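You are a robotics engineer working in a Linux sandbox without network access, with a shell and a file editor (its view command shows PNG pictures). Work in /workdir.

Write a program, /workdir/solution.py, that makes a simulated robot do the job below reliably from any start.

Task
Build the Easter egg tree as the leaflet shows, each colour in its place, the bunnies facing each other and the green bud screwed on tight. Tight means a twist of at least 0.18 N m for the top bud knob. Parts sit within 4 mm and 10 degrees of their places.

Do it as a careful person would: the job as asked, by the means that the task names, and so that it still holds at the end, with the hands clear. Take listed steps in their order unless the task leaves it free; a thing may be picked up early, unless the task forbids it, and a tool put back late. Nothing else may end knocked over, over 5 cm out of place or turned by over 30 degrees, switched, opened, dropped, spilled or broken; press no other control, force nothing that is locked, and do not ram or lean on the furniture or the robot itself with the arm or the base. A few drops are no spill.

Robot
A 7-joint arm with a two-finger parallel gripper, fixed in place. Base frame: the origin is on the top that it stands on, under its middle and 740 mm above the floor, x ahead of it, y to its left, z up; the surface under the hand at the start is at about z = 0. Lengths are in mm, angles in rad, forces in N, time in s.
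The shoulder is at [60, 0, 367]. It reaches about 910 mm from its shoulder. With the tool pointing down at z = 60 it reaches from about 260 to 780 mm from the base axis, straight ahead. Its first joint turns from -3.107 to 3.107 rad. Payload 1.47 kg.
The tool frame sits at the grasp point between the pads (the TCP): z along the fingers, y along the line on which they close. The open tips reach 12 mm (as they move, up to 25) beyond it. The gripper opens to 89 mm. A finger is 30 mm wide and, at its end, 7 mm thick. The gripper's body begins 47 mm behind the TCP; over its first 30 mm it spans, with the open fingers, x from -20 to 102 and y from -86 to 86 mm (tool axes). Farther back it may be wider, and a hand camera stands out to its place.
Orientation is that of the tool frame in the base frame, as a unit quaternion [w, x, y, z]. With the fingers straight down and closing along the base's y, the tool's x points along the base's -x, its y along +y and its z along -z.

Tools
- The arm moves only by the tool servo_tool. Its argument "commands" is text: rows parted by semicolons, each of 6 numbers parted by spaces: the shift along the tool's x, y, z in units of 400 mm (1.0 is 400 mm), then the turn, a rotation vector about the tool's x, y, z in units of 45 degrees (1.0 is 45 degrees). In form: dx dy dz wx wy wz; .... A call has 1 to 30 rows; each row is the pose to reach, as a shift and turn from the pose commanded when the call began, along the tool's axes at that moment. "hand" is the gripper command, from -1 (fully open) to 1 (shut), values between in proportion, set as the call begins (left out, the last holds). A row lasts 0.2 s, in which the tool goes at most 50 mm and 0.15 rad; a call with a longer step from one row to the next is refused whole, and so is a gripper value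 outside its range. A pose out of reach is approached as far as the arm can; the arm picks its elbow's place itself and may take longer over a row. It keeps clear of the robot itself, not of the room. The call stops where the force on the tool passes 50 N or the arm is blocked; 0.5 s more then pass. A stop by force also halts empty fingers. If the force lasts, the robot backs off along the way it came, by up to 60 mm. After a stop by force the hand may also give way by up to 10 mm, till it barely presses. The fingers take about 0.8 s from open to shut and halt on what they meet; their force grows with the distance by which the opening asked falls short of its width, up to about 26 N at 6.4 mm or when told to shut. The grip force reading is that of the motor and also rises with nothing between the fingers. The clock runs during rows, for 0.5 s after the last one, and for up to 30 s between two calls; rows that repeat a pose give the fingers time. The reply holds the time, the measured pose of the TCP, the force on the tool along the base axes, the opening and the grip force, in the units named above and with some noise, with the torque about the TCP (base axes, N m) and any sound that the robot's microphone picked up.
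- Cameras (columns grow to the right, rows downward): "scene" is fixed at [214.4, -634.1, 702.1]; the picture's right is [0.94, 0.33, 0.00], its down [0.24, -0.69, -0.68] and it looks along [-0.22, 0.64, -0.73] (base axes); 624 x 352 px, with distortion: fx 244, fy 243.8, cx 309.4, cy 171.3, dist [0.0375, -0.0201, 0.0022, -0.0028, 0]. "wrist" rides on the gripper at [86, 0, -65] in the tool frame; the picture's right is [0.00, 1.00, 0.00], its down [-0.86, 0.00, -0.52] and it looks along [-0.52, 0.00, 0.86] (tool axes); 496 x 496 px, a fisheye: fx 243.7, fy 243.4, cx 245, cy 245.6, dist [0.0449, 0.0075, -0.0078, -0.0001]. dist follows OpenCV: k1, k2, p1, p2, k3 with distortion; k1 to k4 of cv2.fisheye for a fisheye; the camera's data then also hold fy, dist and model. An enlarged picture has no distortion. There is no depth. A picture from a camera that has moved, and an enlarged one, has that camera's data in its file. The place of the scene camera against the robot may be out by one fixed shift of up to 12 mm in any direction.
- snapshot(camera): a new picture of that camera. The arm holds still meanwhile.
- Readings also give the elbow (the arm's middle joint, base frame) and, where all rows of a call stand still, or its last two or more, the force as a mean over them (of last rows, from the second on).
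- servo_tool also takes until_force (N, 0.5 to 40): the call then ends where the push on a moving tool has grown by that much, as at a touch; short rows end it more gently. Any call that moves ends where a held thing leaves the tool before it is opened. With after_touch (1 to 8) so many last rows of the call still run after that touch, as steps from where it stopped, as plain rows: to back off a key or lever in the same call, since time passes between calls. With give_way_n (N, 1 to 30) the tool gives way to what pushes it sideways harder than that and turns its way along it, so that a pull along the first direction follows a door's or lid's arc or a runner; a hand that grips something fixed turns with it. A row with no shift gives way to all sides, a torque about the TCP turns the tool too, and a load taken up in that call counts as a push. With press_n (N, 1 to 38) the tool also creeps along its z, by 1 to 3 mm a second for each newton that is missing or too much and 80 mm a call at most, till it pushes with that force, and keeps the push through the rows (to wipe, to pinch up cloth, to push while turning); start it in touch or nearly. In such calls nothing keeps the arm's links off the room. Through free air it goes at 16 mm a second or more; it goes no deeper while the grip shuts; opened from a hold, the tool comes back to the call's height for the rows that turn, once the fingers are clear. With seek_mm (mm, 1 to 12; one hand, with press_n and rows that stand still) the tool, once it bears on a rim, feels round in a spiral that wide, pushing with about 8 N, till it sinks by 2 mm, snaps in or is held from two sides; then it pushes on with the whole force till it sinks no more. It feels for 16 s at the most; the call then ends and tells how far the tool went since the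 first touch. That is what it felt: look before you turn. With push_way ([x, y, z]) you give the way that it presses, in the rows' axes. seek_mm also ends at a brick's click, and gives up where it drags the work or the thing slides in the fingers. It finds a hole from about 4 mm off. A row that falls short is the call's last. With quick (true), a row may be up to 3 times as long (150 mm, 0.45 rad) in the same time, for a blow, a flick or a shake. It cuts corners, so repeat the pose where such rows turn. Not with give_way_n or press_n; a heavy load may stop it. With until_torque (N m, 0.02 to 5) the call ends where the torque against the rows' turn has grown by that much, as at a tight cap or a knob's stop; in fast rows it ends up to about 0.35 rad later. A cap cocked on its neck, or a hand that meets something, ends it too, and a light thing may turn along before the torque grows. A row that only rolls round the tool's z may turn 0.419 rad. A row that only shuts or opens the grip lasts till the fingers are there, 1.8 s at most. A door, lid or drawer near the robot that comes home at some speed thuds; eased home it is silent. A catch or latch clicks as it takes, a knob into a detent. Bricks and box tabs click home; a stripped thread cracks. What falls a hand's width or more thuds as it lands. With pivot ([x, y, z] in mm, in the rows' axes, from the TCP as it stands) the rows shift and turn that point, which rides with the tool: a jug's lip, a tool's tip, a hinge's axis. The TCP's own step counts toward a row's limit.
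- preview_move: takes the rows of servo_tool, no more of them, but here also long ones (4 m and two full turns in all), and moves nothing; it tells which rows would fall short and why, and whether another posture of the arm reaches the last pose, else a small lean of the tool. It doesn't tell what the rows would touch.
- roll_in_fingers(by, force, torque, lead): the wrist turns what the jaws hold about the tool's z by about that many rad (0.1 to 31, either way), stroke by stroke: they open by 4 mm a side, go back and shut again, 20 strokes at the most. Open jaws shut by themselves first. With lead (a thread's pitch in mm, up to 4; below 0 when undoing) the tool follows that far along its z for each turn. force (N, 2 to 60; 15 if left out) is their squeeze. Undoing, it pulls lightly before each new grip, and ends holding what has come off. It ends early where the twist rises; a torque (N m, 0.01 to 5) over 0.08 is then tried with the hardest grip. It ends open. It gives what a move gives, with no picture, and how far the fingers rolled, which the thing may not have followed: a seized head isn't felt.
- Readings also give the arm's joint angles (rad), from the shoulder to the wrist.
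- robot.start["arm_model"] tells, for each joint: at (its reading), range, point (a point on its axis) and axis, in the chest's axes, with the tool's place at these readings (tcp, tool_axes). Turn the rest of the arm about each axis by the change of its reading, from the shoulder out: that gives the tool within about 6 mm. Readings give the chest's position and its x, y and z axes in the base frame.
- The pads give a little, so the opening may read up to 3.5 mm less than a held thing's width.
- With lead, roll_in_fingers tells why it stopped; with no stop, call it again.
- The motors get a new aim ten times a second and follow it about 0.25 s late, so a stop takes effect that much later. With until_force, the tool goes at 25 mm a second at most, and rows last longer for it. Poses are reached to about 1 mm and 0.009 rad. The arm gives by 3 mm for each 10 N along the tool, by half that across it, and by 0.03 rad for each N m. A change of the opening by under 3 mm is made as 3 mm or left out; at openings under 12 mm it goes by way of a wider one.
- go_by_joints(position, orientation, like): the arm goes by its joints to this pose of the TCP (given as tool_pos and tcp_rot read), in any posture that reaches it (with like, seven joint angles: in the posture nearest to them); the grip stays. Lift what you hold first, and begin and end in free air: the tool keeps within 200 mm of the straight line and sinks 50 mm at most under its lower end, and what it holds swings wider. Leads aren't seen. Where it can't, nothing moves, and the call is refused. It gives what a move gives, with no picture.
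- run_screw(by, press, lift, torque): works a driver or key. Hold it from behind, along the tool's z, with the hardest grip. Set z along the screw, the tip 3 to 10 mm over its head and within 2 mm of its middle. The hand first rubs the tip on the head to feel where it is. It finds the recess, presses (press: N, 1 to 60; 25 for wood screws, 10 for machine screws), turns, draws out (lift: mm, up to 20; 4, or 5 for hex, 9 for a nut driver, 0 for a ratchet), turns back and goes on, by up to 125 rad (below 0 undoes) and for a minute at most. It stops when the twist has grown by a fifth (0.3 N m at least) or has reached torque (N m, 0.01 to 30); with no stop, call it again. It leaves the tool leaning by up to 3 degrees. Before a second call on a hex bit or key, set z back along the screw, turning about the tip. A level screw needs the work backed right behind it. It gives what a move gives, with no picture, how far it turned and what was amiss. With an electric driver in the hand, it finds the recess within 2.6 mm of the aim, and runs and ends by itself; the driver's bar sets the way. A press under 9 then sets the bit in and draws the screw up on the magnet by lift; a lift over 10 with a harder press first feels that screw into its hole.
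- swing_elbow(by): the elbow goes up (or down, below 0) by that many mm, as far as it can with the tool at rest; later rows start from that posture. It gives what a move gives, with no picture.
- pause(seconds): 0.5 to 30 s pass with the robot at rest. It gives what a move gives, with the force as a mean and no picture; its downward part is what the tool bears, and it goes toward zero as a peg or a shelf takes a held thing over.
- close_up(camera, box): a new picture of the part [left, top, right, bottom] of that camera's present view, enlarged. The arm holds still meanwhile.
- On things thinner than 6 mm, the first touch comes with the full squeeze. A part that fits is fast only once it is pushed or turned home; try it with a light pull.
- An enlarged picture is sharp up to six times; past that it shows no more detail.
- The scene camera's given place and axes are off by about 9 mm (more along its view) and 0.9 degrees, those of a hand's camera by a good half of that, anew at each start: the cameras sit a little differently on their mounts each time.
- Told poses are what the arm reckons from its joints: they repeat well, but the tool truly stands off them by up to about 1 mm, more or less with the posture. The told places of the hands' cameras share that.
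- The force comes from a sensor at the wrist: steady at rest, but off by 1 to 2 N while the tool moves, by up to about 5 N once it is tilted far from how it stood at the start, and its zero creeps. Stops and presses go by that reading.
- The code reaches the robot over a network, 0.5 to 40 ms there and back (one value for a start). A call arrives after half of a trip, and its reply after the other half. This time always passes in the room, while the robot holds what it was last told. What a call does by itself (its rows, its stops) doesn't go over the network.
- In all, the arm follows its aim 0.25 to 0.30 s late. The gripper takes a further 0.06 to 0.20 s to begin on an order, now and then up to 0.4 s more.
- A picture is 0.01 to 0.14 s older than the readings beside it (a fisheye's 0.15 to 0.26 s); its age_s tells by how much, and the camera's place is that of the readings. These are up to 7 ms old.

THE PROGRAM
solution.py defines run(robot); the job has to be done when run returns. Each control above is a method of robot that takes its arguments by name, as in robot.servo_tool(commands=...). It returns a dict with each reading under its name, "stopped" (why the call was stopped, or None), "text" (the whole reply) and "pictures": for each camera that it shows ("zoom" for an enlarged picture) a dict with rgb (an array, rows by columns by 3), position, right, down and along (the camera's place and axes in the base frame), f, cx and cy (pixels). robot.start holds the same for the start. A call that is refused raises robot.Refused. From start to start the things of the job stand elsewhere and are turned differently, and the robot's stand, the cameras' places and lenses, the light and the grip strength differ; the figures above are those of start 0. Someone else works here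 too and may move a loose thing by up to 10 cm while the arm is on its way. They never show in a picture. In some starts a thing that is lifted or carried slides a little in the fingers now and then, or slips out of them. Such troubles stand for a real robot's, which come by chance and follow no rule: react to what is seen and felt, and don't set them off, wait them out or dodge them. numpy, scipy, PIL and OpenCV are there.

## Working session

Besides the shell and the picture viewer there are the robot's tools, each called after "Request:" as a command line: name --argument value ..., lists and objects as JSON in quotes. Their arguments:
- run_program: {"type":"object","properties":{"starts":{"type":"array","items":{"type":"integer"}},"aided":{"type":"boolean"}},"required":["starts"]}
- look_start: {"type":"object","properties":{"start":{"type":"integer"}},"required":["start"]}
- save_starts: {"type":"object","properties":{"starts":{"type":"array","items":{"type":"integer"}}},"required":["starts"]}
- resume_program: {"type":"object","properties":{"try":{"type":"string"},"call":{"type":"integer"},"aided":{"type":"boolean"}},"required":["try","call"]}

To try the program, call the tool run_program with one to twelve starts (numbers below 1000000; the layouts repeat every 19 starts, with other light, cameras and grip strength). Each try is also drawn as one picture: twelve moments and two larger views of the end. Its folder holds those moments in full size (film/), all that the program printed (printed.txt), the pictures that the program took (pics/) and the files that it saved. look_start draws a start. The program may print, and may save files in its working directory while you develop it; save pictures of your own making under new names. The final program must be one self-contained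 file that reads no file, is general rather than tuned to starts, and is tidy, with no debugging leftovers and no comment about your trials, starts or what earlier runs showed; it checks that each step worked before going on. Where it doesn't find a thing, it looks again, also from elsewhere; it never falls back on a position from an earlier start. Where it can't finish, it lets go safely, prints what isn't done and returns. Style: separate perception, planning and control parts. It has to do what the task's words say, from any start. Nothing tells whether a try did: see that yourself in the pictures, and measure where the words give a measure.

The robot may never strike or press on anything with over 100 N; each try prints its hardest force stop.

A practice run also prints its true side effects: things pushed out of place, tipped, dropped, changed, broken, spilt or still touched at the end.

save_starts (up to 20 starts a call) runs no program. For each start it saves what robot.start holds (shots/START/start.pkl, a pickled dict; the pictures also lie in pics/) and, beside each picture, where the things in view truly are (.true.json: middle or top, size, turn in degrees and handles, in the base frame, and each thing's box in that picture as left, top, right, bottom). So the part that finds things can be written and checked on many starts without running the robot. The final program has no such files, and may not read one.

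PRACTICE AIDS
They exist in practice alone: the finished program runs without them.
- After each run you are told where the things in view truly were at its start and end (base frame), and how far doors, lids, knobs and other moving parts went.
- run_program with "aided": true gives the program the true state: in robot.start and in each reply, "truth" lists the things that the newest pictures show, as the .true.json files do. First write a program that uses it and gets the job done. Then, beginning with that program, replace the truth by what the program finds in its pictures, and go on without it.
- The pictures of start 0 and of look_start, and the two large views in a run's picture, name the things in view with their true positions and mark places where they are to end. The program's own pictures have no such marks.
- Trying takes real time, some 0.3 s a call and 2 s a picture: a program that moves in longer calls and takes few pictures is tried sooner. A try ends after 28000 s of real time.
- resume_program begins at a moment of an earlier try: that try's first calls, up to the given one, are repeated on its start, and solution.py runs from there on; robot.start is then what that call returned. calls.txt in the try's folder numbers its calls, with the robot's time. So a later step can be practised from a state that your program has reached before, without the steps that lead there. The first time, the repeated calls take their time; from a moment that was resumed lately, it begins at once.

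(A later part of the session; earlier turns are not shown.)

```bash
cd /workdir; cat src/d_planning.py
```

```text
# ======================================================================================
# Planning
# ======================================================================================

# ---- The arm ------------------------------------------------------------------------------------

UP = np.array([0.0, 0.0, 1.0])
DOWN = pose(rotation=np.diag([1.0, -1.0, -1.0]))
SHOULDER = np.array([60.0, 0.0, 367.0])
UPPER_ARM, FOREARM, WRIST_TO_TOOL = np.array([[52.5, 0, 293], [-77.5, 0, 342.5], [-76, 0, 247]])
JOINT_LIMITS = np.array([[-3.05, -2.02, -3.05, -0.05, -3.05, -1.65, -3.05], [3.05, 2.05, 3.05, 3.15, 3.05, 3.1, 3.05]])


def from_polar(polar):
    """The tool's pose for (azimuth, radius, height, spin, tilt, roll) about the arm's first axis.

    With no spin the camera is on the far side of the hand; with a tilt above 0 it is raised.
    """
    azimuth, radius, height, spin, tilt, roll = polar
    return (pose(FIRST_AXIS) @ turn("z", azimuth) @ shift(radius, 0, height)
            @ turn("z", spin) @ DOWN @ turn("y", tilt) @ turn("x", roll))


def to_polar(tool):
    offset = tool[:3, 3] - FIRST_AXIS
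    azimuth = heading(offset)
    spin, tilt, roll = Rotation.from_matrix((DOWN @ turn("z", -azimuth) @ tool)[:3, :3]).as_euler("ZYX", degrees=True)
    return np.array([azimuth, norm(offset[:2]), offset[2], -spin, tilt, roll])


def polar_line(start, end, step, angle_step):
    """Poses evenly spaced from one polar place to another, without the first."""
    probe = [from_polar(polar) for polar in np.linspace(start, end, 7)]
    moves = np.array([to_vector(inv(a) @ b) for a, b in zip(probe, probe[1:])])
    count = 6 * max(norm(moves[:, :3], axis=1).max() / step, np.degrees(norm(moves[:, 3:], axis=1).max()) / angle_step)
    return [from_polar(polar) for polar in np.linspace(start, end, int(count) + 2)[1:]]


def joint_turns(axis, angles):
    return Rotation.from_rotvec(np.multiply.outer(angles, np.eye(3)[axis])).as_matrix()


def postures(tool):
    """Joint angles (rad) that put the tool there, for a range of angles of the last joint."""
    last = np.linspace(-3, 3, 61)
    wrist = tool[:3, :3] @ np.diag([-1.0, -1.0, 1.0]) @ joint_turns(2, -last)
    reach = tool[:3, 3] - wrist @ WRIST_TO_TOOL - SHOULDER
    line, upper, fore = unit(reach), norm(UPPER_ARM), norm(FOREARM)
    bend = ((reach * reach).sum(1) - upper**2 - fore**2) / (2 * upper * fore)
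    elbow = np.arccos(bend.clip(-1, 1)) + np.arctan2(*UPPER_ARM[::2]) - np.arctan2(*FOREARM[::2])
    span = UPPER_ARM + joint_turns(1, elbow) @ FOREARM
    lean = np.arctan2(span[:, 0], span[:, 2])
    along = (line * wrist[:, :, 1]).sum(1)
    across = wrist[:, :, 1] - along[:, None] * line
    swivel = -along / np.tan(elbow - lean) / (norm(across, axis=1) + 1e-9)
    found = []
    for side in (1, -1):
        out = (swivel[:, None] * unit(across)
               + side * np.sqrt((1 - swivel**2).clip(0))[:, None] * np.cross(line, unit(across)))
        arm = np.stack([out, np.cross(line, out), line], -1) @ joint_turns(1, -lean)
        rest = (arm @ joint_turns(1, elbow)).transpose(0, 2, 1) @ wrist
        for sign in (1, -1):
            joints = np.c_[np.arctan2(sign * arm[:, 1, 2], sign * arm[:, 0, 2]), sign * np.arccos(arm[:, 2, 2].clip(-1, 1)),
                           np.arctan2(sign * arm[:, 2, 1], -sign * arm[:, 2, 0]), elbow,
                           np.arctan2(-rest[:, 0, 1], rest[:, 1, 1]), np.arctan2(-rest[:, 2, 0], rest[:, 2, 2]), last]
            found.append(joints[(abs(bend) < 1) & (abs(swivel) < 1)])
    joints = np.vstack(found)
    return joints[((joints > JOINT_LIMITS[0]) & (joints < JOINT_LIMITS[1])).all(1)]


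def swivel(joints):
    """How far the elbow is swung out of the upright plane, as the joints show it."""
    return np.degrees(np.hypot(joints[..., 2], joints[..., 4] / 2))


def likely_posture(tool):
    """The posture with the elbow most nearly up, or None if the tool's pose is out of reach."""
    joints = postures(tool)
    joints = joints[abs(wrap(np.degrees(joints[:, 0]) - heading(tool[:3, 3] - FIRST_AXIS))) < 110]
    return joints[swivel(joints).argmin()] if len(joints) else None


def link_balls(joints):
    """Balls (x, y, z, radius) along the forearm and the wrist."""
    turns = list(itertools.accumulate((joint_turns(2 - i % 2, angle) for i, angle in enumerate(joints)), np.matmul))
    elbow = SHOULDER + turns[2] @ UPPER_ARM
    wrist = elbow + turns[3] @ FOREARM
    flange = wrist + turns[5] @ (WRIST_TO_TOOL * [1, 0, 0])
    balls = np.r_[np.linspace([*elbow, 85], [*wrist, 65], 7), np.linspace([*wrist, 65], [*flange, 55], 3)]
    if abs(joints[5]) < 0.35:  # a nearly straight wrist may swing round to any side of the tool
        balls = np.r_[balls, moved_balls(pose(flange, turns[5]), np.c_[circle(76, n=8), np.full((8, 2), [0, 60])])]
    return balls


# ---- Keeping clear ------------------------------------------------------------------------------


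def box_balls(low, high, spacing, radius=0.0):
    """Balls spread over the faces of a box."""
    axes = [np.linspace(a, b, int(np.ceil(abs(b - a) / spacing)) + 1) for a, b in zip(low, high)]
    points = np.stack(np.meshgrid(*axes), -1).reshape(-1, 3)
    points = points[(np.isclose(points, low) | np.isclose(points, high)).any(1)]
    return np.c_[points, np.full(len(points), radius)]


HOUSING_BALLS = np.vstack([
    box_balls((-19, -50, -49), (25, 50, -77), 13, 2), box_balls((-34, -48, -81), (34, 48, -145), 17, 4),
    box_balls((-52, -30, -84), (-36, 30, -114), 15, 3), np.linspace((90, 0, -78, 24), (38, 0, -125, 16), 5),
    np.linspace((0, 0, -165, 46), (0, 0, -250, 46), 4)])


@functools.lru_cache(maxsize=None)
def finger_balls(gap):
    inner, tip = gap / 2, fingertip(gap)
    knuckle = min(inner + 47, 84)
    bends = [(inner + 12, tip - 30), (inner + 22, tip - 38), (knuckle, tip - 62), (knuckle - 5, tip - 90)]
    link = np.vstack([np.linspace(a, b, 4) for a, b in zip(bends, bends[1:])])
    balls = np.vstack([box_balls((-13.5, inner + 2, tip - 2), (13.5, inner + 5, tip - 44), 6, 2),
                       box_balls((-14, inner + 11, tip - 22), (14, inner + 11, tip - 44), 9, 2),
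                       [(x, y, z, 3) for x in (-16, 0, 16) for y, z in link]])
    return np.r_[balls, balls * [1, -1, 1, 1]]


def part_balls(kind):
    balls = []
    for piece in kind.blocks:
        radius = min(piece.half.min(), 8)
        local = box_balls(radius - piece.half, piece.half - radius, 12, radius)
        balls.append(np.c_[apply(piece.frame, local[:, :3]), local[:, 3]])
    return np.vstack(balls)


def moved_balls(frame, balls):
    return np.c_[apply(frame, balls[:, :3]), balls[:, 3]]


class Obstacles:
    """Distances from balls to some things, and to the walls and furniture that stand round the table."""

    FAR, OPEN_RADIUS = 60.0, 420.0

    def __init__(self, things, table=None):
        blocks = [(thing.pose @ piece.frame, piece) for thing in things for piece in thing.kind.blocks]
        self.table = table
        self.centres = np.array([frame[:3, 3] for frame, _ in blocks])
        self.axes = np.array([frame[:3, :3] for frame, _ in blocks])
        self.halves = np.array([piece.half for _, piece in blocks])
        self.corners = np.array([piece.corner for _, piece in blocks])
        self.extents = np.einsum("bij,bj->bi", abs(self.axes), self.halves)

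    def distances(self, balls):
        points, radii = balls[:, :3], balls[:, 3]
        low, high = (points - radii[:, None]).min(0) - self.FAR, (points + radii[:, None]).max(0) + self.FAR
        near = ((self.centres + self.extents > low) & (self.centres - self.extents < high)).all(1)
        nearest = np.full(len(balls), np.inf)
        if near.any():
            corners = self.corners[near, None]
            out = abs((points - self.centres[near, None]) @ self.axes[near]) - self.halves[near, None]
            x, y, z = out[..., 0] + corners, out[..., 1] + corners, out[..., 2]
            side = np.hypot(x.clip(0), y.clip(0)) + np.maximum(x, y).clip(max=0) - corners
            nearest = (np.hypot(side.clip(0), z.clip(0)) + np.maximum(side, z).clip(max=0)).min(0)
        if self.table:
            within = self.OPEN_RADIUS - norm(points[:, :2] - FIRST_AXIS[:2], axis=1)
            nearest = np.minimum(nearest, np.maximum(self.table.margin(points) - 15, within))
        return np.minimum(nearest - radii, self.FAR)


class Space:
    """The room that the hand and the arm have among the things on the table."""

    def __init__(self, things, table):
        self.room, self.base = Obstacles(things, table), Obstacles([Thing(ROBOT_BASE, UPRIGHT)])

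    def clearance(self, tool, gap, load=None, joints=None):
        """The least distance of the hand, its load (balls in the tool's frame) and the arm from anything."""
        fingers, housing = moved_balls(tool, finger_balls(round(gap))), moved_balls(tool, HOUSING_BALLS)
        hand = np.r_[fingers, housing]
        gaps = [self.room.distances(hand).min(), self.base.distances(hand).min() - 5,
                (housing[:, 2] - housing[:, 3]).min(), (fingers[:, 2] - fingers[:, 3]).min() + 12]
        if load is not None:
            load = moved_balls(tool, load)
            gaps += [self.room.distances(load).min(), self.base.distances(load).min()]
        if joints is not None:
            links = link_balls(joints)
            gaps += [self.room.distances(links).min(), (links[:, 2] - links[:, 3]).min()]
        return min(gaps)

    def effort(self, tools, gap, least=2.0):
        """A cost for working at these poses of the tool, from tightness and awkward reach; None if it can't be."""
        spin = abs(to_polar(tools[0])[3])
        if spin > 166:
            return None
        tightest, strain = Obstacles.FAR, 0.0
        for i, tool in enumerate(tools):
            joints = None
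            if i in (0, len(tools) - 1):
                joints = likely_posture(tool) if self.clearance(tool, gap) >= least else None
                if joints is None or swivel(joints) > 75:
                    return None
                bend = joints[5] * np.cos(joints[4])
                strain = max(strain, (swivel(joints) / 28) ** 2 + max(0, 0.9 - joints[3]) * 4 + np.clip(0.25 - bend, 0, 0.3) * 6)
            tightest = min(tightest, self.clearance(tool, gap, joints=joints))
            if tightest < least:
                return None
        return strain + (spin / 115) ** 4 + max(0, 11 - tightest) ** 2 / 10

    def free_spots(self, kind, near):
        """Roomy places on the table, within easy reach, where a part of that kind can be put down."""
        spots = np.array([from_polar((azimuth, radius, 0, 0, 0, 0))[:3, 3]
                          for azimuth in range(-110, 111, 5) for radius in range(280, 600, 30)])
        balls = np.c_[spots + [0, 0, 12], np.full(len(spots), kind.radius + 20)]
        room = np.minimum(self.room.distances(balls), self.room.table.margin(spots) - kind.radius - 60)
        chosen = []
        for i in np.argsort(norm(spots - near, axis=1) / 25 + abs(norm(spots - FIRST_AXIS, axis=1) - 400) / 25 - room):
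            if room[i] > 0 and all(norm(spots[i] - other) > 70 for other in chosen) and len(chosen) < 4:
                chosen.append(spots[i])
        return chosen


# ---- Routes -------------------------------------------------------------------------------------


def routes(space, start, goal, gap, load=None):
    """Collision-free lists of polar places from start to goal, the low and direct ones first."""
    ends = [from_polar(start), from_polar(goal)]
    end_room = [min(space.clearance(tool, gap, load) - 1.5, 5) for tool in ends]

    @functools.cache
    def leg_is_clear(a, b):
        for tool in polar_line(np.array(a), np.array(b), 18, 5):
            needed = min([20] + [room + 0.15 * norm(tool[:2, 3] - end[:2, 3]) for room, end in zip(end_room, ends)])
            joints = likely_posture(tool)
            if joints is None or space.clearance(tool, gap, load, joints) < needed:
                return False
        return True

    def clear(places):
        return all(leg_is_clear(tuple(a), tuple(b)) for a, b in itertools.pairwise(places))

    def raised(polar, height, radii=(0, 1e3)):
        return np.r_[polar[0], np.clip(polar[1], *radii), max(polar[2], height), polar[3:]]

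    def climb(end, height, radii):
        """A free way from one end up to the crossing, if need be with a first step aside."""
        tool = from_polar(end)
        for way in [0 * UP, -70 * tool[:3, 2], *np.c_[circle(60, n=8), np.full(8, 10)]]:
            via = to_polar(pose(way) @ tool)
            via[3] = end[3] + wrap(via[3] - end[3])
            for lift in (1e3, 40):
                places = [end, via, raised(via, min(height, via[2] + lift)), raised(via, height, radii)]
                if clear(places):
                    return places
        return None

    if clear([start, goal]):
        yield [goal]
    for height, radii in itertools.product((110, 170, 240, 300, 360, 420), ((240, 650), (320, 450), (330, 340))):
        if clear([raised(start, height, radii), raised(goal, height, radii)]):
            up, down = climb(start, height, radii), climb(goal, height, radii)
            if up and down and clear([up[-1], down[-1]]):
                yield [b for a, b in itertools.pairwise(up + down[::-1]) if abs(b - a).max() > 0.01]


def viewpoint(target, distance, spin, tilt):
    """The pose of the tool from which the camera looks straight at the target."""
    tool = from_polar((heading(target - FIRST_AXIS), 0, 0, spin, tilt, 0))
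    tool[:3, 3] = target - tool[:3, :3] @ apply(CAMERA_MOUNT, (0, 0, distance))
    return tool


# ---- Grasps -------------------------------------------------------------------------------------

HOVER = 65.0  # how far from a part the hand stops to look at it


@dataclass(eq=False)
class Hold:
    """A place to hold a part: its middle, the turn of the closing line from y, and how low fingers may come."""

    point: tuple
    width: float
    floor: float
    turn: float = 0.0
    cost: float = 0.0
    pad_x: float = 0.0


def holds(kind):
    if kind in EGGS.values():
        return [Hold((0, 0, 16.5), 32.2, 2.5)]
    if kind is TULIP:
        return [Hold((0, 0, 23.7), 32, SOCKET_DEPTH + 2.5)]
    if kind is BUD:
        return [Hold((0, 0, 27), 31.2, 3)]
    if kind is SHORT_SLEEVE:
        return [Hold((0, 0, 15), 27.5, 2)]
    if kind is LONG_SLEEVE:
        return [Hold((0, 0, 30), 27.5, 3), Hold((0, 0, 38), 27.5, 3, cost=0.4, pad_x=-6)]
    if kind in (WHITE_BUNNY, BROWN_BUNNY):
        return [Hold((3, 0, 36), 14, SOCKET_DEPTH + 3), Hold((4.7, 0, 66), 19.7, 53, turn=90, cost=6)]
    length = np.ptp(kind.points[:, 0])
    return [Hold((x, 0, 7.5), 28, 1.8, cost=abs(x) / 40) for x in (0, 25, 40, 55, 70, 85) if x < length / 2 - 20]


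def pad_point(hold, rooms):
    """Where on the pad the hold goes: well inside it, with the fingers off the ground. rooms: (tilt, height) pairs."""
    tip = fingertip(hold.width)
    options = sorted(itertools.product((0, -3, 3, -6, 6, -9, 9, -11, 11), (12, 10, 8, 6.5, 5, 4)),
                     key=lambda option: (option[0] - hold.pad_x) ** 2 / 2 + (12 - option[1]) ** 2)
    for x, depth in options:
        slopes = [(np.sin(np.radians(tilt)), np.cos(np.radians(tilt)), room) for tilt, room in rooms]
        if all((depth - 2) * cos + 13.5 * abs(sin) + x * sin + 2 <= room for sin, cos, room in slopes):
            return x, tip - depth
    return None


@dataclass(eq=False)
class Transfer:
    """A way to move a part: the tool's pose in the part's frame, the poses of the part, and the way in and out."""

    cost: float
    part: Thing
    hold: Hold
    grasp: np.ndarray
    start: np.ndarray
    goal: np.ndarray
    way_out: np.ndarray
    opening: float


def same_poses(kind, frame):
    """The poses in which a part of that kind looks the same; a round part that lies keeps its y level."""
    period = kind.period or (15 if frame[2, 2] > 0.9 else 360)
    return [frame @ turn("z", angle) for angle in np.arange(0, 360, period)]


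def transfers(space, part, goals, rise, straight=False):
    """All ways to take a part and lower it by rise onto one of the goals, the best first.

    With straight, the tool's axis has to be the part's axis.
    """
    kind, itself, found = part.kind, Obstacles([part]), []
    tilts = [0] if straight else range(-45, 76, 10) if not part.upright else (-45, -40, -35, -25, -12, 0, 12, 25, 38, 50, 62)
    flips = (0,) if part.upright and not kind.period else (0, 180)
    for hold, flip, tilt in itertools.product(holds(kind), flips, tilts):
        aim = shift(*hold.point) @ turn("z", hold.turn + flip) @ DOWN @ turn("y", tilt)
        starts = [start for start in same_poses(kind, part.pose) if abs((start @ aim)[2, 1]) < 0.2]
        if not starts:
            continue
        first = starts[0] @ aim
        first_tilt = np.degrees(np.arctan2(first[2, 0], -first[2, 2]))
        ground = apply(part.pose, kind.points)[:, 2].min()
        pad = pad_point(hold, [(tilt, hold.point[2] - hold.floor), (first_tilt, first[2, 3] - ground - 1.8)])
        if pad is None or not -50 < first_tilt < 80:
            continue
        grasp = aim @ shift(-pad[0], 0, -pad[1])
        if itself.distances(moved_balls(starts[0] @ grasp, HOUSING_BALLS)).min() < 3:
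            continue
        heights = np.linspace(0, rise, int(rise / 20) + 2)
        places = [(space.effort([shift(0, 0, h) @ goal @ grasp for h in heights], hold.width + 8), goal) for goal in goals]
        places = sorted((place for place in places if place[0] is not None), key=lambda place: place[0])
        picks = sorted(ways_in(space, starts, grasp, hold.width), key=lambda pick: pick[0]) if places else []
        own = hold.cost + (tilt / 35) ** 2 + (fingertip(hold.width) - pad[1] < 6) * 0.5
        found += [Transfer(own + pick[0] + place[0], part, hold, grasp, pick[1], place[1], *pick[2:])
                  for pick in picks[:3] for place in places[:3]]
    return sorted(found, key=lambda transfer: transfer.cost)


def ways_in(space, starts, grasp, width):
    """For each pose of the part that can be taken: (cost, that pose, the way out, the fingers' opening)."""
    for start in starts:
        tool = start @ grasp
        overhung = space.base.distances(np.array([[*start[:2, 3], 86, 0]]))[0] < 45
        for extra, cost in ((13, 0), (7, 1.5)):
            way = unit(UP - tool[:3, 2] * (4 if overhung else 0.5))
            effort = space.effort([pose(way * d) @ tool for d in (0, 15, 35, HOVER)], width + extra)
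            if effort is not None:
                yield effort + cost, start, way, width + extra
                break
```

```bash
cd /workdir; cat dev/lib.py dev/make.py dev/suffix.py dev/show.py dev/shapefit.py dev/t_find.py; ls dev runs
```

```text
import glob,pickle,sys,time
sys.path.insert(0,'/workdir/dev')
for f in sorted(glob.glob('/workdir/src/[a-f]_*.py')): exec(compile(open(f).read(),f,'exec'))
from view import out
np.set_printoptions(precision=2,suppress=True,linewidth=170)
PAL=np.array([[200,170,120],[255,140,0],[110,50,20],[230,100,60],[255,0,0],[255,255,255],[120,200,100],[0,110,0],[60,120,255],[150,60,220],[255,130,190],[255,255,0],[0,0,0]],float)
def classes(v): return (v.shares(v.image)@PAL).astype(np.uint8)
def load(r): return pickle.load(open(glob.glob(f'/workdir/runs/{r}*/log.pkl')[0],'rb'))
def draw(v,things,around=()):
    im=v.picture['rgb'].copy()
    for t in things:
        o=[a for a in around if a is not t]+([] if t.kind.name=='fingers' else [Thing(fingers_kind(v.gap),UPRIGHT,True)])
        for pc,X,u,n in outline_samples(v,t,o,5):
            for p in u: cv2.circle(im,tuple((p*16).astype(int)),10,(0,255,255),-1,cv2.LINE_AA,4)
    return im
def vec(T): v=to_vector(T); v[3:]=np.degrees(v[3:]); return v
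KINDS={k.name:k for k in [s.kind for s in leaflet_steps()]+[STAND,LEAFLET,ROBOT_BASE]}
class Log:
    def __init__(s,r):
        s.L=load(r); s.cam=Camera(); s.cache={}; s.fits=s.L['fits']; s.calls=s.L['calls']; s.cam.wood=s.fits[-1]['wood']; s.cam.error=s.fits[-1]['error']
    def gap(s,i):
        for n,k,r,t in s.calls[:s.L['pics'][i]['call']][::-1]:
            if 'finger_gap' in r: return r['finger_gap']
        return 88.9
    def view(s,i):
        if i not in s.cache:
            p=dict(s.L['pics'][i]); p['rgb']=cv2.imdecode(np.frombuffer(p['rgb'],np.uint8),1); s.cache[i]=View(s.cam,p,s.gap(i))
        return s.cache[i]
    def thing(s,t,gap=None): return Thing(fingers_kind(gap) if t[0]=='fingers' else KINDS[t[0]],t[1].copy(),t[2])
    def show(s,n,last=2):
        f=s.fits[n]; s.cam.error=f['error']; around=[s.thing(t) for t in f['around']]
        return [draw(s.view(i),[s.thing(g['thing'],gap) for g in f['guesses'] if not g['views'] or i in g['views']],around) for i,gap in f['views'][-last:]]
def scene_at(G,call=None):
    st=G.L['states'][call or max(G.L['states'])]; s=Scene(); s.table=Table(*st['table']); s.leaflet=Thing(LEAFLET,st['leaflet']); s.stand=Thing(STAND,st['stand']); G.cam.error=st['error']
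    s.steps=leaflet_steps(); s.loose=[Thing(KINDS[n],p) for n,p,_ in st['loose']]; s.built={s.steps[i]:Thing(s.steps[i].kind,p) for i,p in st['built'].items()}; return s
"""make.py [final] | [resume RUN CALL] [hook FILE]"""
import glob,sys,pickle,numpy as np
a=sys.argv[1:]; s=''.join(open(f).read() for f in sorted(glob.glob('/workdir/src/[a-f]_*.py')))
if 'final' not in a:
    res='None'
    if 'resume' in a:
        i=a.index('resume'); L=pickle.load(open(glob.glob(f'/workdir/runs/{a[i+1]}*/log.pkl')[0],'rb')); print(sorted(L['states']))
        res='__import__("pickle").loads(%r)'%pickle.dumps(L['states'][int(a[i+2])])
    s+='\nRESUME = '+res+'\nDEV_HOOK = lambda job: job.run()\n'+open('/workdir/dev/suffix.py').read()
    if 'hook' in a: s+=open(a[a.index('hook')+1]).read()
compile(s,'solution.py','exec'); open('/workdir/solution.py','w').write(s)


# ---- DEV LOGGING (not in the final file)
import pickle, time, traceback, os
np.set_printoptions(precision=1, suppress=True, linewidth=170)
LOG = dict(calls=[], pics=[], fits=[], notes=[], states={})
def _vec(T): v = to_vector(T); v[3:] = np.degrees(v[3:]); return v
def note(*a):
    LOG['notes'].append('[%d] ' % len(LOG['calls']) + ' '.join(str(x) for x in a))
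class Recorder:
    def __init__(s, robot): s.r = robot; s.start = robot.start; s.Refused = robot.Refused
    def __getattr__(s, name):
        def call(**kw):
            t = time.time(); reply = getattr(s.r, name)(**kw)
            for k, p in reply.get('pictures', {}).items():
                p['index'] = len(LOG['pics']); LOG['pics'].append({**p, 'rgb': cv2.imencode('.png', p['rgb'])[1].tobytes(), 'call': len(LOG['calls']) + 1})
            LOG['calls'].append((name, kw, {k: v for k, v in reply.items() if k != 'pictures'}, time.time() - t))
            return reply
        return call
_fit = fit
def _th(t): return (t.kind.name, t.pose.copy(), t.in_hand)
def fit(guesses, views, around=(), reaches=(4, 2, 1, 0.6), mount_spread=None):
    import sys
    e0 = views[0].camera.error if views else None
    _fit(guesses, views, around, reaches, mount_spread)
    who = sys._getframe(1).f_code.co_name
    LOG['fits'].append(dict(who=who, call=len(LOG['calls']), views=[(v.picture['index'], v.gap) for v in views], around=[_th(t) for t in around if all(t is not g.thing for g in guesses)],
        reaches=reaches, e0=e0, error=views[0].camera.error, wood=views[0].camera.wood,
        guesses=[dict(thing=_th(g.thing), first=g.first, frame=g.frame, spread=g.spread, support=g.support(), views=g.views and [v.picture['index'] for v in g.views]) for g in guesses]))
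    g = guesses[-1]
    if sys._getframe(2).f_code.co_name not in ('find_loose', 'confirm'):
        note(' #%d' % (len(LOG['fits']) - 1), who, g.thing.kind.name, _vec(inv(g.frame) @ g.thing.pose @ inv(g.first) @ g.frame), 's%.2f' % g.support())
def _wrap(cls, name, after=None):
    f = getattr(cls, name)
    def g(self, *a, **k):
        try: r = f(self, *a, **k)
        except Trouble as e:
            if not getattr(e, 'noted', 0): e.noted = 1; note('TROUBLE in', name, e)
            raise
        if after: after(self, r, *a, **k)
        return r
    setattr(cls, name, g)
def _state(job):
    s = job.scene
    return dict(table=(s.table.frame, s.table.half), leaflet=s.leaflet.pose, stand=s.stand.pose, loose=[_th(t) for t in s.loose], built={job.steps.index(k): t.pose for k, t in s.built.items()},
                error=job.arm.camera.error, wood=job.arm.camera.wood, offset=job.arm.offset)
def _keep(job, *a, **k): LOG['states'][len(LOG['calls'])] = _state(job)
KINDS = {k.name: k for k in [s.kind for s in leaflet_steps()] + [STAND, LEAFLET, ROBOT_BASE]}
def restore(job, st):
    s = job.scene; s.table = Table(*st['table']); s.leaflet = Thing(LEAFLET, st['leaflet']); s.stand = Thing(STAND, st['stand'])
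    s.loose = [Thing(KINDS[n], p) for n, p, _ in st['loose']]; s.built = {job.steps[i]: Thing(job.steps[i].kind, p) for i, p in st['built'].items()}
    job.arm.camera.error, job.arm.camera.wood = st['error'], st['wood']
def _chosen(job, t, *a, **k):
    if t: note('plan', t.part.kind.name, '' if t.part.upright else 'LYING', 'c%.1f' % t.cost, 'hold', t.hold.point, np.round(to_polar(t.start @ t.grasp)[:5]).astype(int), np.round(to_polar(t.goal @ t.grasp)[:5]).astype(int))
    else: note('plan none')
_wrap(Job, 'choose', _chosen)
_wrap(Job, 'prepare', lambda j, r: (note('mount', _vec(j.arm.camera.error), 'found', len(j.scene.loose), [t.kind.name for t in j.scene.loose if not t.upright]), _keep(j)))
_wrap(Job, 'build', lambda j, r, s: (note('BUILT', s.kind.name), _keep(j)))
_wrap(Job, 'take', lambda j, r, t: note('taken gap', j.arm.gap))
_wrap(Arm, 'feel', lambda a, r, *x, **k: note('feel', r, a.tool[:3, 3], a.force))
if RESUME:
    Job.prepare = lambda j: (restore(j, RESUME), _keep(j))
def run(robot):
    t0 = time.time(); job = None
    try:
        job = Job(Recorder(robot)); DEV_HOOK(job)
    except Exception as e:
        note('EXC', traceback.format_exc()[-500:] if not isinstance(e, Trouble) else e); print(LOG['notes'][-1])
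    try: _keep(job)
    except Exception: pass
    print('%d calls %d pics %.0fs (robot %.0fs)' % (len(LOG['calls']), len(LOG['pics']), time.time() - t0, sum(c[3] for c in LOG['calls'])), [n for n in LOG['notes'] if 'TROUBLE' in n][:6])
    pickle.dump(LOG, open('log.pkl', 'wb')); open('notes.txt', 'w').write('\n'.join(LOG['notes']) + '\n')
_wrap(Arm, 'seek', lambda a, r, *x, **k: note('seek', a.tool[:3, 3], a.force, str(LOG['calls'][-1][2]['stopped'])[16:90]))
_wrap(Job, 'insert', lambda j, r, s: note('home', (inv(j.scene.seat(s)) @ j.arm.tool @ j.held.pose)[:3, 3]))
_wrap(Arm, 'command', lambda a, r, name, **k: name != 'servo_tool' and note(name, r, a.told, np.round(a.joints, 2).tolist(), LOG['calls'][-1][2]['clock'], LOG['calls'][-1][2]['text'].split('\n')[-1][:200]))
"""show.py RUN [-sSIZE] [-cCOLS] fit[:last] | pN ..."""
exec(open('/workdir/dev/lib.py').read())
G=Log(sys.argv[1]); ims=[]; lab=[]; size=400; cols=4
for a in sys.argv[2:]:
    if a[:2]=='-s': size=int(a[2:])
    elif a[:2]=='-c': cols=int(a[2:])
    elif a[0]=='p': ims.append(G.view(int(a[1:])).picture['rgb']); lab.append(a)
    else:
        n,_,k=a.partition(':'); x=G.show(int(n),int(k or 2)); ims+=x; lab+=['#'+n]*len(x)
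out(ims,min(cols,len(ims)),'a',size,lab)
exec(open('/workdir/dev/lib.py').read())
from scipy.optimize import least_squares
def pieces(k): return [s for s in k.solids if s.colour]+k.rims
def edges_of(p):
    if isinstance(p,Rim): n=len(p.points); return np.c_[np.arange(n),(np.arange(n)+1)%n]
    return p.edges
def shapefit(make,p0,groups,sig=1.5,reaches=(2,1.2,.8,.6),mount=None,place=(.25,.05),verbose=True):
    """groups: dict(thing,views,around,spread[,make]); shape params are shared"""
    names=list(p0); x0=np.array([p0[n] for n in names],float); xs=x0.copy()
    cams=list(dict.fromkeys(v.camera for g in groups for v in g['views'])); e0=[c.error.copy() for c in cams]
    places=list(dict.fromkeys((id(v.camera),v.place) for g in groups for v in g['views']))
    first=[g['thing'].pose.copy() for g in groups]; cen=[pose(g['thing'].centre) for g in groups]
    rad=lambda s:np.r_[s[:3],np.radians(s[3:])]
    sp=np.concatenate([np.broadcast_to(sig,len(xs)).astype(float)]+[rad(g['spread']) for g in groups]+[rad(mount or [1e-4]*6)]*len(cams)+[rad([place[0]]*3+[place[1]]*3)]*len(places)); z=np.zeros(len(sp)); n=len(xs)
    def unpack(z):
        d=z*sp; P=dict(zip(names,x0+d[:n])); r=d[n:].reshape(-1,6); return P,r[:len(groups)],r[len(groups):len(groups)+len(cams)],r[len(groups)+len(cams):]
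    def kinds(P):
        c={}
        return [c.setdefault(id(g.get('make',make)),None) or c.__setitem__(id(g.get('make',make)),g.get('make',make)(P)) or c[id(g.get('make',make))] for g in groups]
    for reach in reaches:
        P,gp,mp,pp=unpack(z); K=kinds(P); M=[]
        for c,e,m in zip(cams,e0,mp): c.error=e@from_vector(m)
        for i,g in enumerate(groups):
            t=g['thing']; t.kind=K[i]; t.pose=cen[i]@from_vector(gp[i])@inv(cen[i])@first[i]
            for v in g['views']:
                oth=list(g.get('around',[]))+([] if t.kind.name=='fingers' else [Thing(fingers_kind(v.gap),UPRIGHT,True)]); rows=[]; off=np.cumsum([0]+[len(p.points) for p in pieces(t.kind)]); tot=0
                for pc,X,u,nn in outline_samples(v,t,oth,6):
                    sc=norm(pixel_rates(v,apply(v.sees(t),X),nn),axis=1); o,ok=find_edges(v,pc.colour,u,nn,(reach*sc).clip(2.5,45)); tot+=len(X)
                    ed=edges_of(pc); A,B=pc.points[ed[:,0]],pc.points[ed[:,1]]; D=B-A
                    tt=(((X[:,None]-A)*D).sum(2)/((D*D).sum(1)+1e-9)).clip(0,1); j=norm(A+tt[...,None]*D-X[:,None],axis=2).argmin(1); k=pieces(t.kind).index(pc)
                    rows.append(np.c_[ed[j]+off[k],tt[np.arange(len(X)),j],u+o[:,None]*nn,nn,sc][ok])
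                if rows and len(np.vstack(rows)): M.append((i,v,np.vstack(rows),min(1,100/tot)**.5,tot))
        def misses(z):
            P,gp,mp,pp=unpack(z); key=tuple(P.values())
            if misses.key!=key: misses.key=key; misses.pts=[np.vstack([p.points for p in pieces(k)]) for k in kinds(P)]
            o=[]; Ts=[cen[i]@from_vector(gp[i])@inv(cen[i])@first[i] for i in range(len(groups))]; ms=[CAMERA_MOUNT@e@from_vector(m) for e,m in zip(e0,mp)]
            for i,v,R,w,_ in M:
                pts=misses.pts[i]; X=pts[R[:,0].astype(int)]*(1-R[:,2:3])+pts[R[:,1].astype(int)]*R[:,2:3]; m=ms[cams.index(v.camera)]
                F=inv(m)@Ts[i] if groups[i]['thing'].in_hand else from_vector(pp[places.index((id(v.camera),v.place))])@inv(v.tool@m)@Ts[i]
                o.append(((v.pixels(apply(F,X))-R[:,3:5])*R[:,5:7]).sum(1)/R[:,7])
            return o
        misses.key=None
        noise=np.concatenate([np.hypot(.4/R[:,7],.08) for _,_,R,_,_ in M]); ww=np.concatenate([np.full(len(R),w) for _,_,R,w,_ in M])
        for it in range(2):
            r0=np.concatenate(misses(z)); J=np.stack([(np.concatenate(misses(z+1e-3*np.eye(len(z))[k]))-r0)/1e-3 for k in range(len(z))],1); dz=np.zeros(len(z))
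            for _ in range(6):
                r=r0+J@dz; W=ww**2/(np.maximum(noise,reach/6)**2+r**2); H=J.T@(W[:,None]*J)+np.eye(len(z)); dz=-np.linalg.solve(H,J.T@(W*r0)+z)
            z=z+dz
    P,gp,mp,pp=unpack(z); K=kinds(P); sd=np.sqrt(np.diag(inv(H)))[:n]*sp[:n]
    for c,e,m in zip(cams,e0,mp): c.error=e@from_vector(m)
    for i,g in enumerate(groups): g['thing'].kind=K[i]; g['thing'].pose=cen[i]@from_vector(gp[i])@inv(cen[i])@first[i]
    r=np.concatenate(misses(z))
    if verbose: print(', '.join('%s %.2f±%.2f'%(k,P[k],s) for k,s in zip(names,sd)),'| med %.3f'%np.median(abs(r)),'support %.2f'%((abs(r)<3*noise).sum()/sum(m[4] for m in M)))
    return P
def stand_make(P):
    post=(0,P['py']); return Kind('stand','green',[prism(rectangle(P['L'],P['W'],corner=P['c']),0,P['H'],'green',bevel=P['bv']),prism(rectangle(P['pw'],P['pw'],post,P['pc']),P['H'],P['pt'],'timber'),
      lathe([(P['sr'],P['pt']),(P['sr'],P['st']-1),(P['sr']-P['sb'],P['st'])],'white',post,16)],[],[Rim(pl,P['H']) for s in(-1,1) for pl in (rectangle(P['sl'],P['sw'],(s*P['sx'],P['fy'])),circle(P['rr'],(s*P['rx'],P['fy'])))],period=360)
STAND0=dict(L=260,W=120,c=20,H=21.5,bv=.5,py=20,pw=12,pc=.9,pt=179,sr=4,st=194,sb=.7,sl=32.2,sw=16.1,sx=90,fy=-34,rr=14.15,rx=43)
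exec(open('/workdir/dev/lib.py').read())
def scene_of(G):
    st=G.L['states'][min(G.L['states'])]; s=Scene(); s.table=Table(*st['table']); s.leaflet=Thing(LEAFLET,st['leaflet']); s.stand=Thing(STAND,st['stand']); G.cam.error=st['error']; return s
def survey_of(G): return [G.view(i) for i,_ in G.fits[0]['views']]
from truth import things as truth
def check(r,verbose=False):
    G=Log(r); s=scene_of(G); V=survey_of(G); t0=time.time(); sup={}
    loc=s.locate
    def spy(p,v,x):
        g=loc(p,v,x); sup[p]=g.support()
        if verbose: print('   ',p.kind.name,p.upright,p.centre,round(heading(p.pose[:2,0])),round(sup[p],2))
        return g
    s.locate=spy; s.find_loose(V,[x.kind for x in leaflet_steps()]); T=truth(int(glob.glob(f'/workdir/runs/{r}*')[0].split('start')[1])%19); o=[]
    for p in s.loose:
        t=min(T,key=lambda t:norm(np.array(t['centre'][:2])-p.centre[:2])); d=p.centre[:2]-t['centre'][:2]
        dy=(heading(p.pose[:2,0])-t['yaw']+90)%p.kind.period-90 if p.kind.period and norm(d)<20 else 0
        if 2<norm(d)<20 or abs(dy)>3 or sup[p]<.8 or p.upright==(p.kind is BUD): o.append('%s%s %.0f,%.0f y%.0f s%.2f'%(p.kind.name,'' if p.upright else '(L)',*d,dy,sup[p]))
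    print(r,len(s.loose),'%.0fs'%(time.time()-t0),'; '.join(o)); return G,s,V
if __name__=='__main__' and len(sys.argv)>1:
    for r in sys.argv[1:]: check(r)
dev:
P8.pkl
base.py
kin.py
lib.py
m1.py
m2.py
m3.py
m4.py
m5.py
make.py
meas.py
oracle_test.py
oracle_test2.py
shapefit.py
show.py
suffix.py
survey_test.py
t_cal.py
t_col.py
t_det.py
t_find.py
t_plan.py
truth.py
view.py
vis0.py

runs:
002_start1
003_start3
004_start8
005_start3
006_start8
007_start8
008_start5
009_start0
009_start1
009_start12
009_start17
009_start4
009_start7
010_start17
011_start0
011_start1
011_start12
011_start4
012_start8
013_start7
014_start0
015_start0
016_start0
017_start0
018_start0
019_start0
020_start0
021_start0
```

```bash
cd /workdir; cat runs/021_start0/notes.txt; python3 dev/show.py 021 -s500 -c3 0:2 1:1
```

```text
[4] go_by_joints None [354.9  51.5 380.1] [0.23, -0.62, -0.05, 2.44, -0.03, 1.32, -1.3] 268.2 chest axes: [[1.0, 0.0, 0.0], [0.0, 1.0, 0.0], [0.0, 0.0, 1.0]]
[6] plan short sleeve  c9.4 hold (0, 0, 15) [ 65 675  31 -95 -35] [ 23 319  53 -42 -35]
[12]  #0 locate short sleeve [ 2.7  0.5  0.8 -0.1 -0.1 -0. ] s0.79
[18]  #1 locate short sleeve [-0.4  0.1 -0.5 -0.1 -0.1 -0. ] s0.52
[18] TROUBLE in take the short sleeve has moved
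[18] EXC the short sleeve has moved
```

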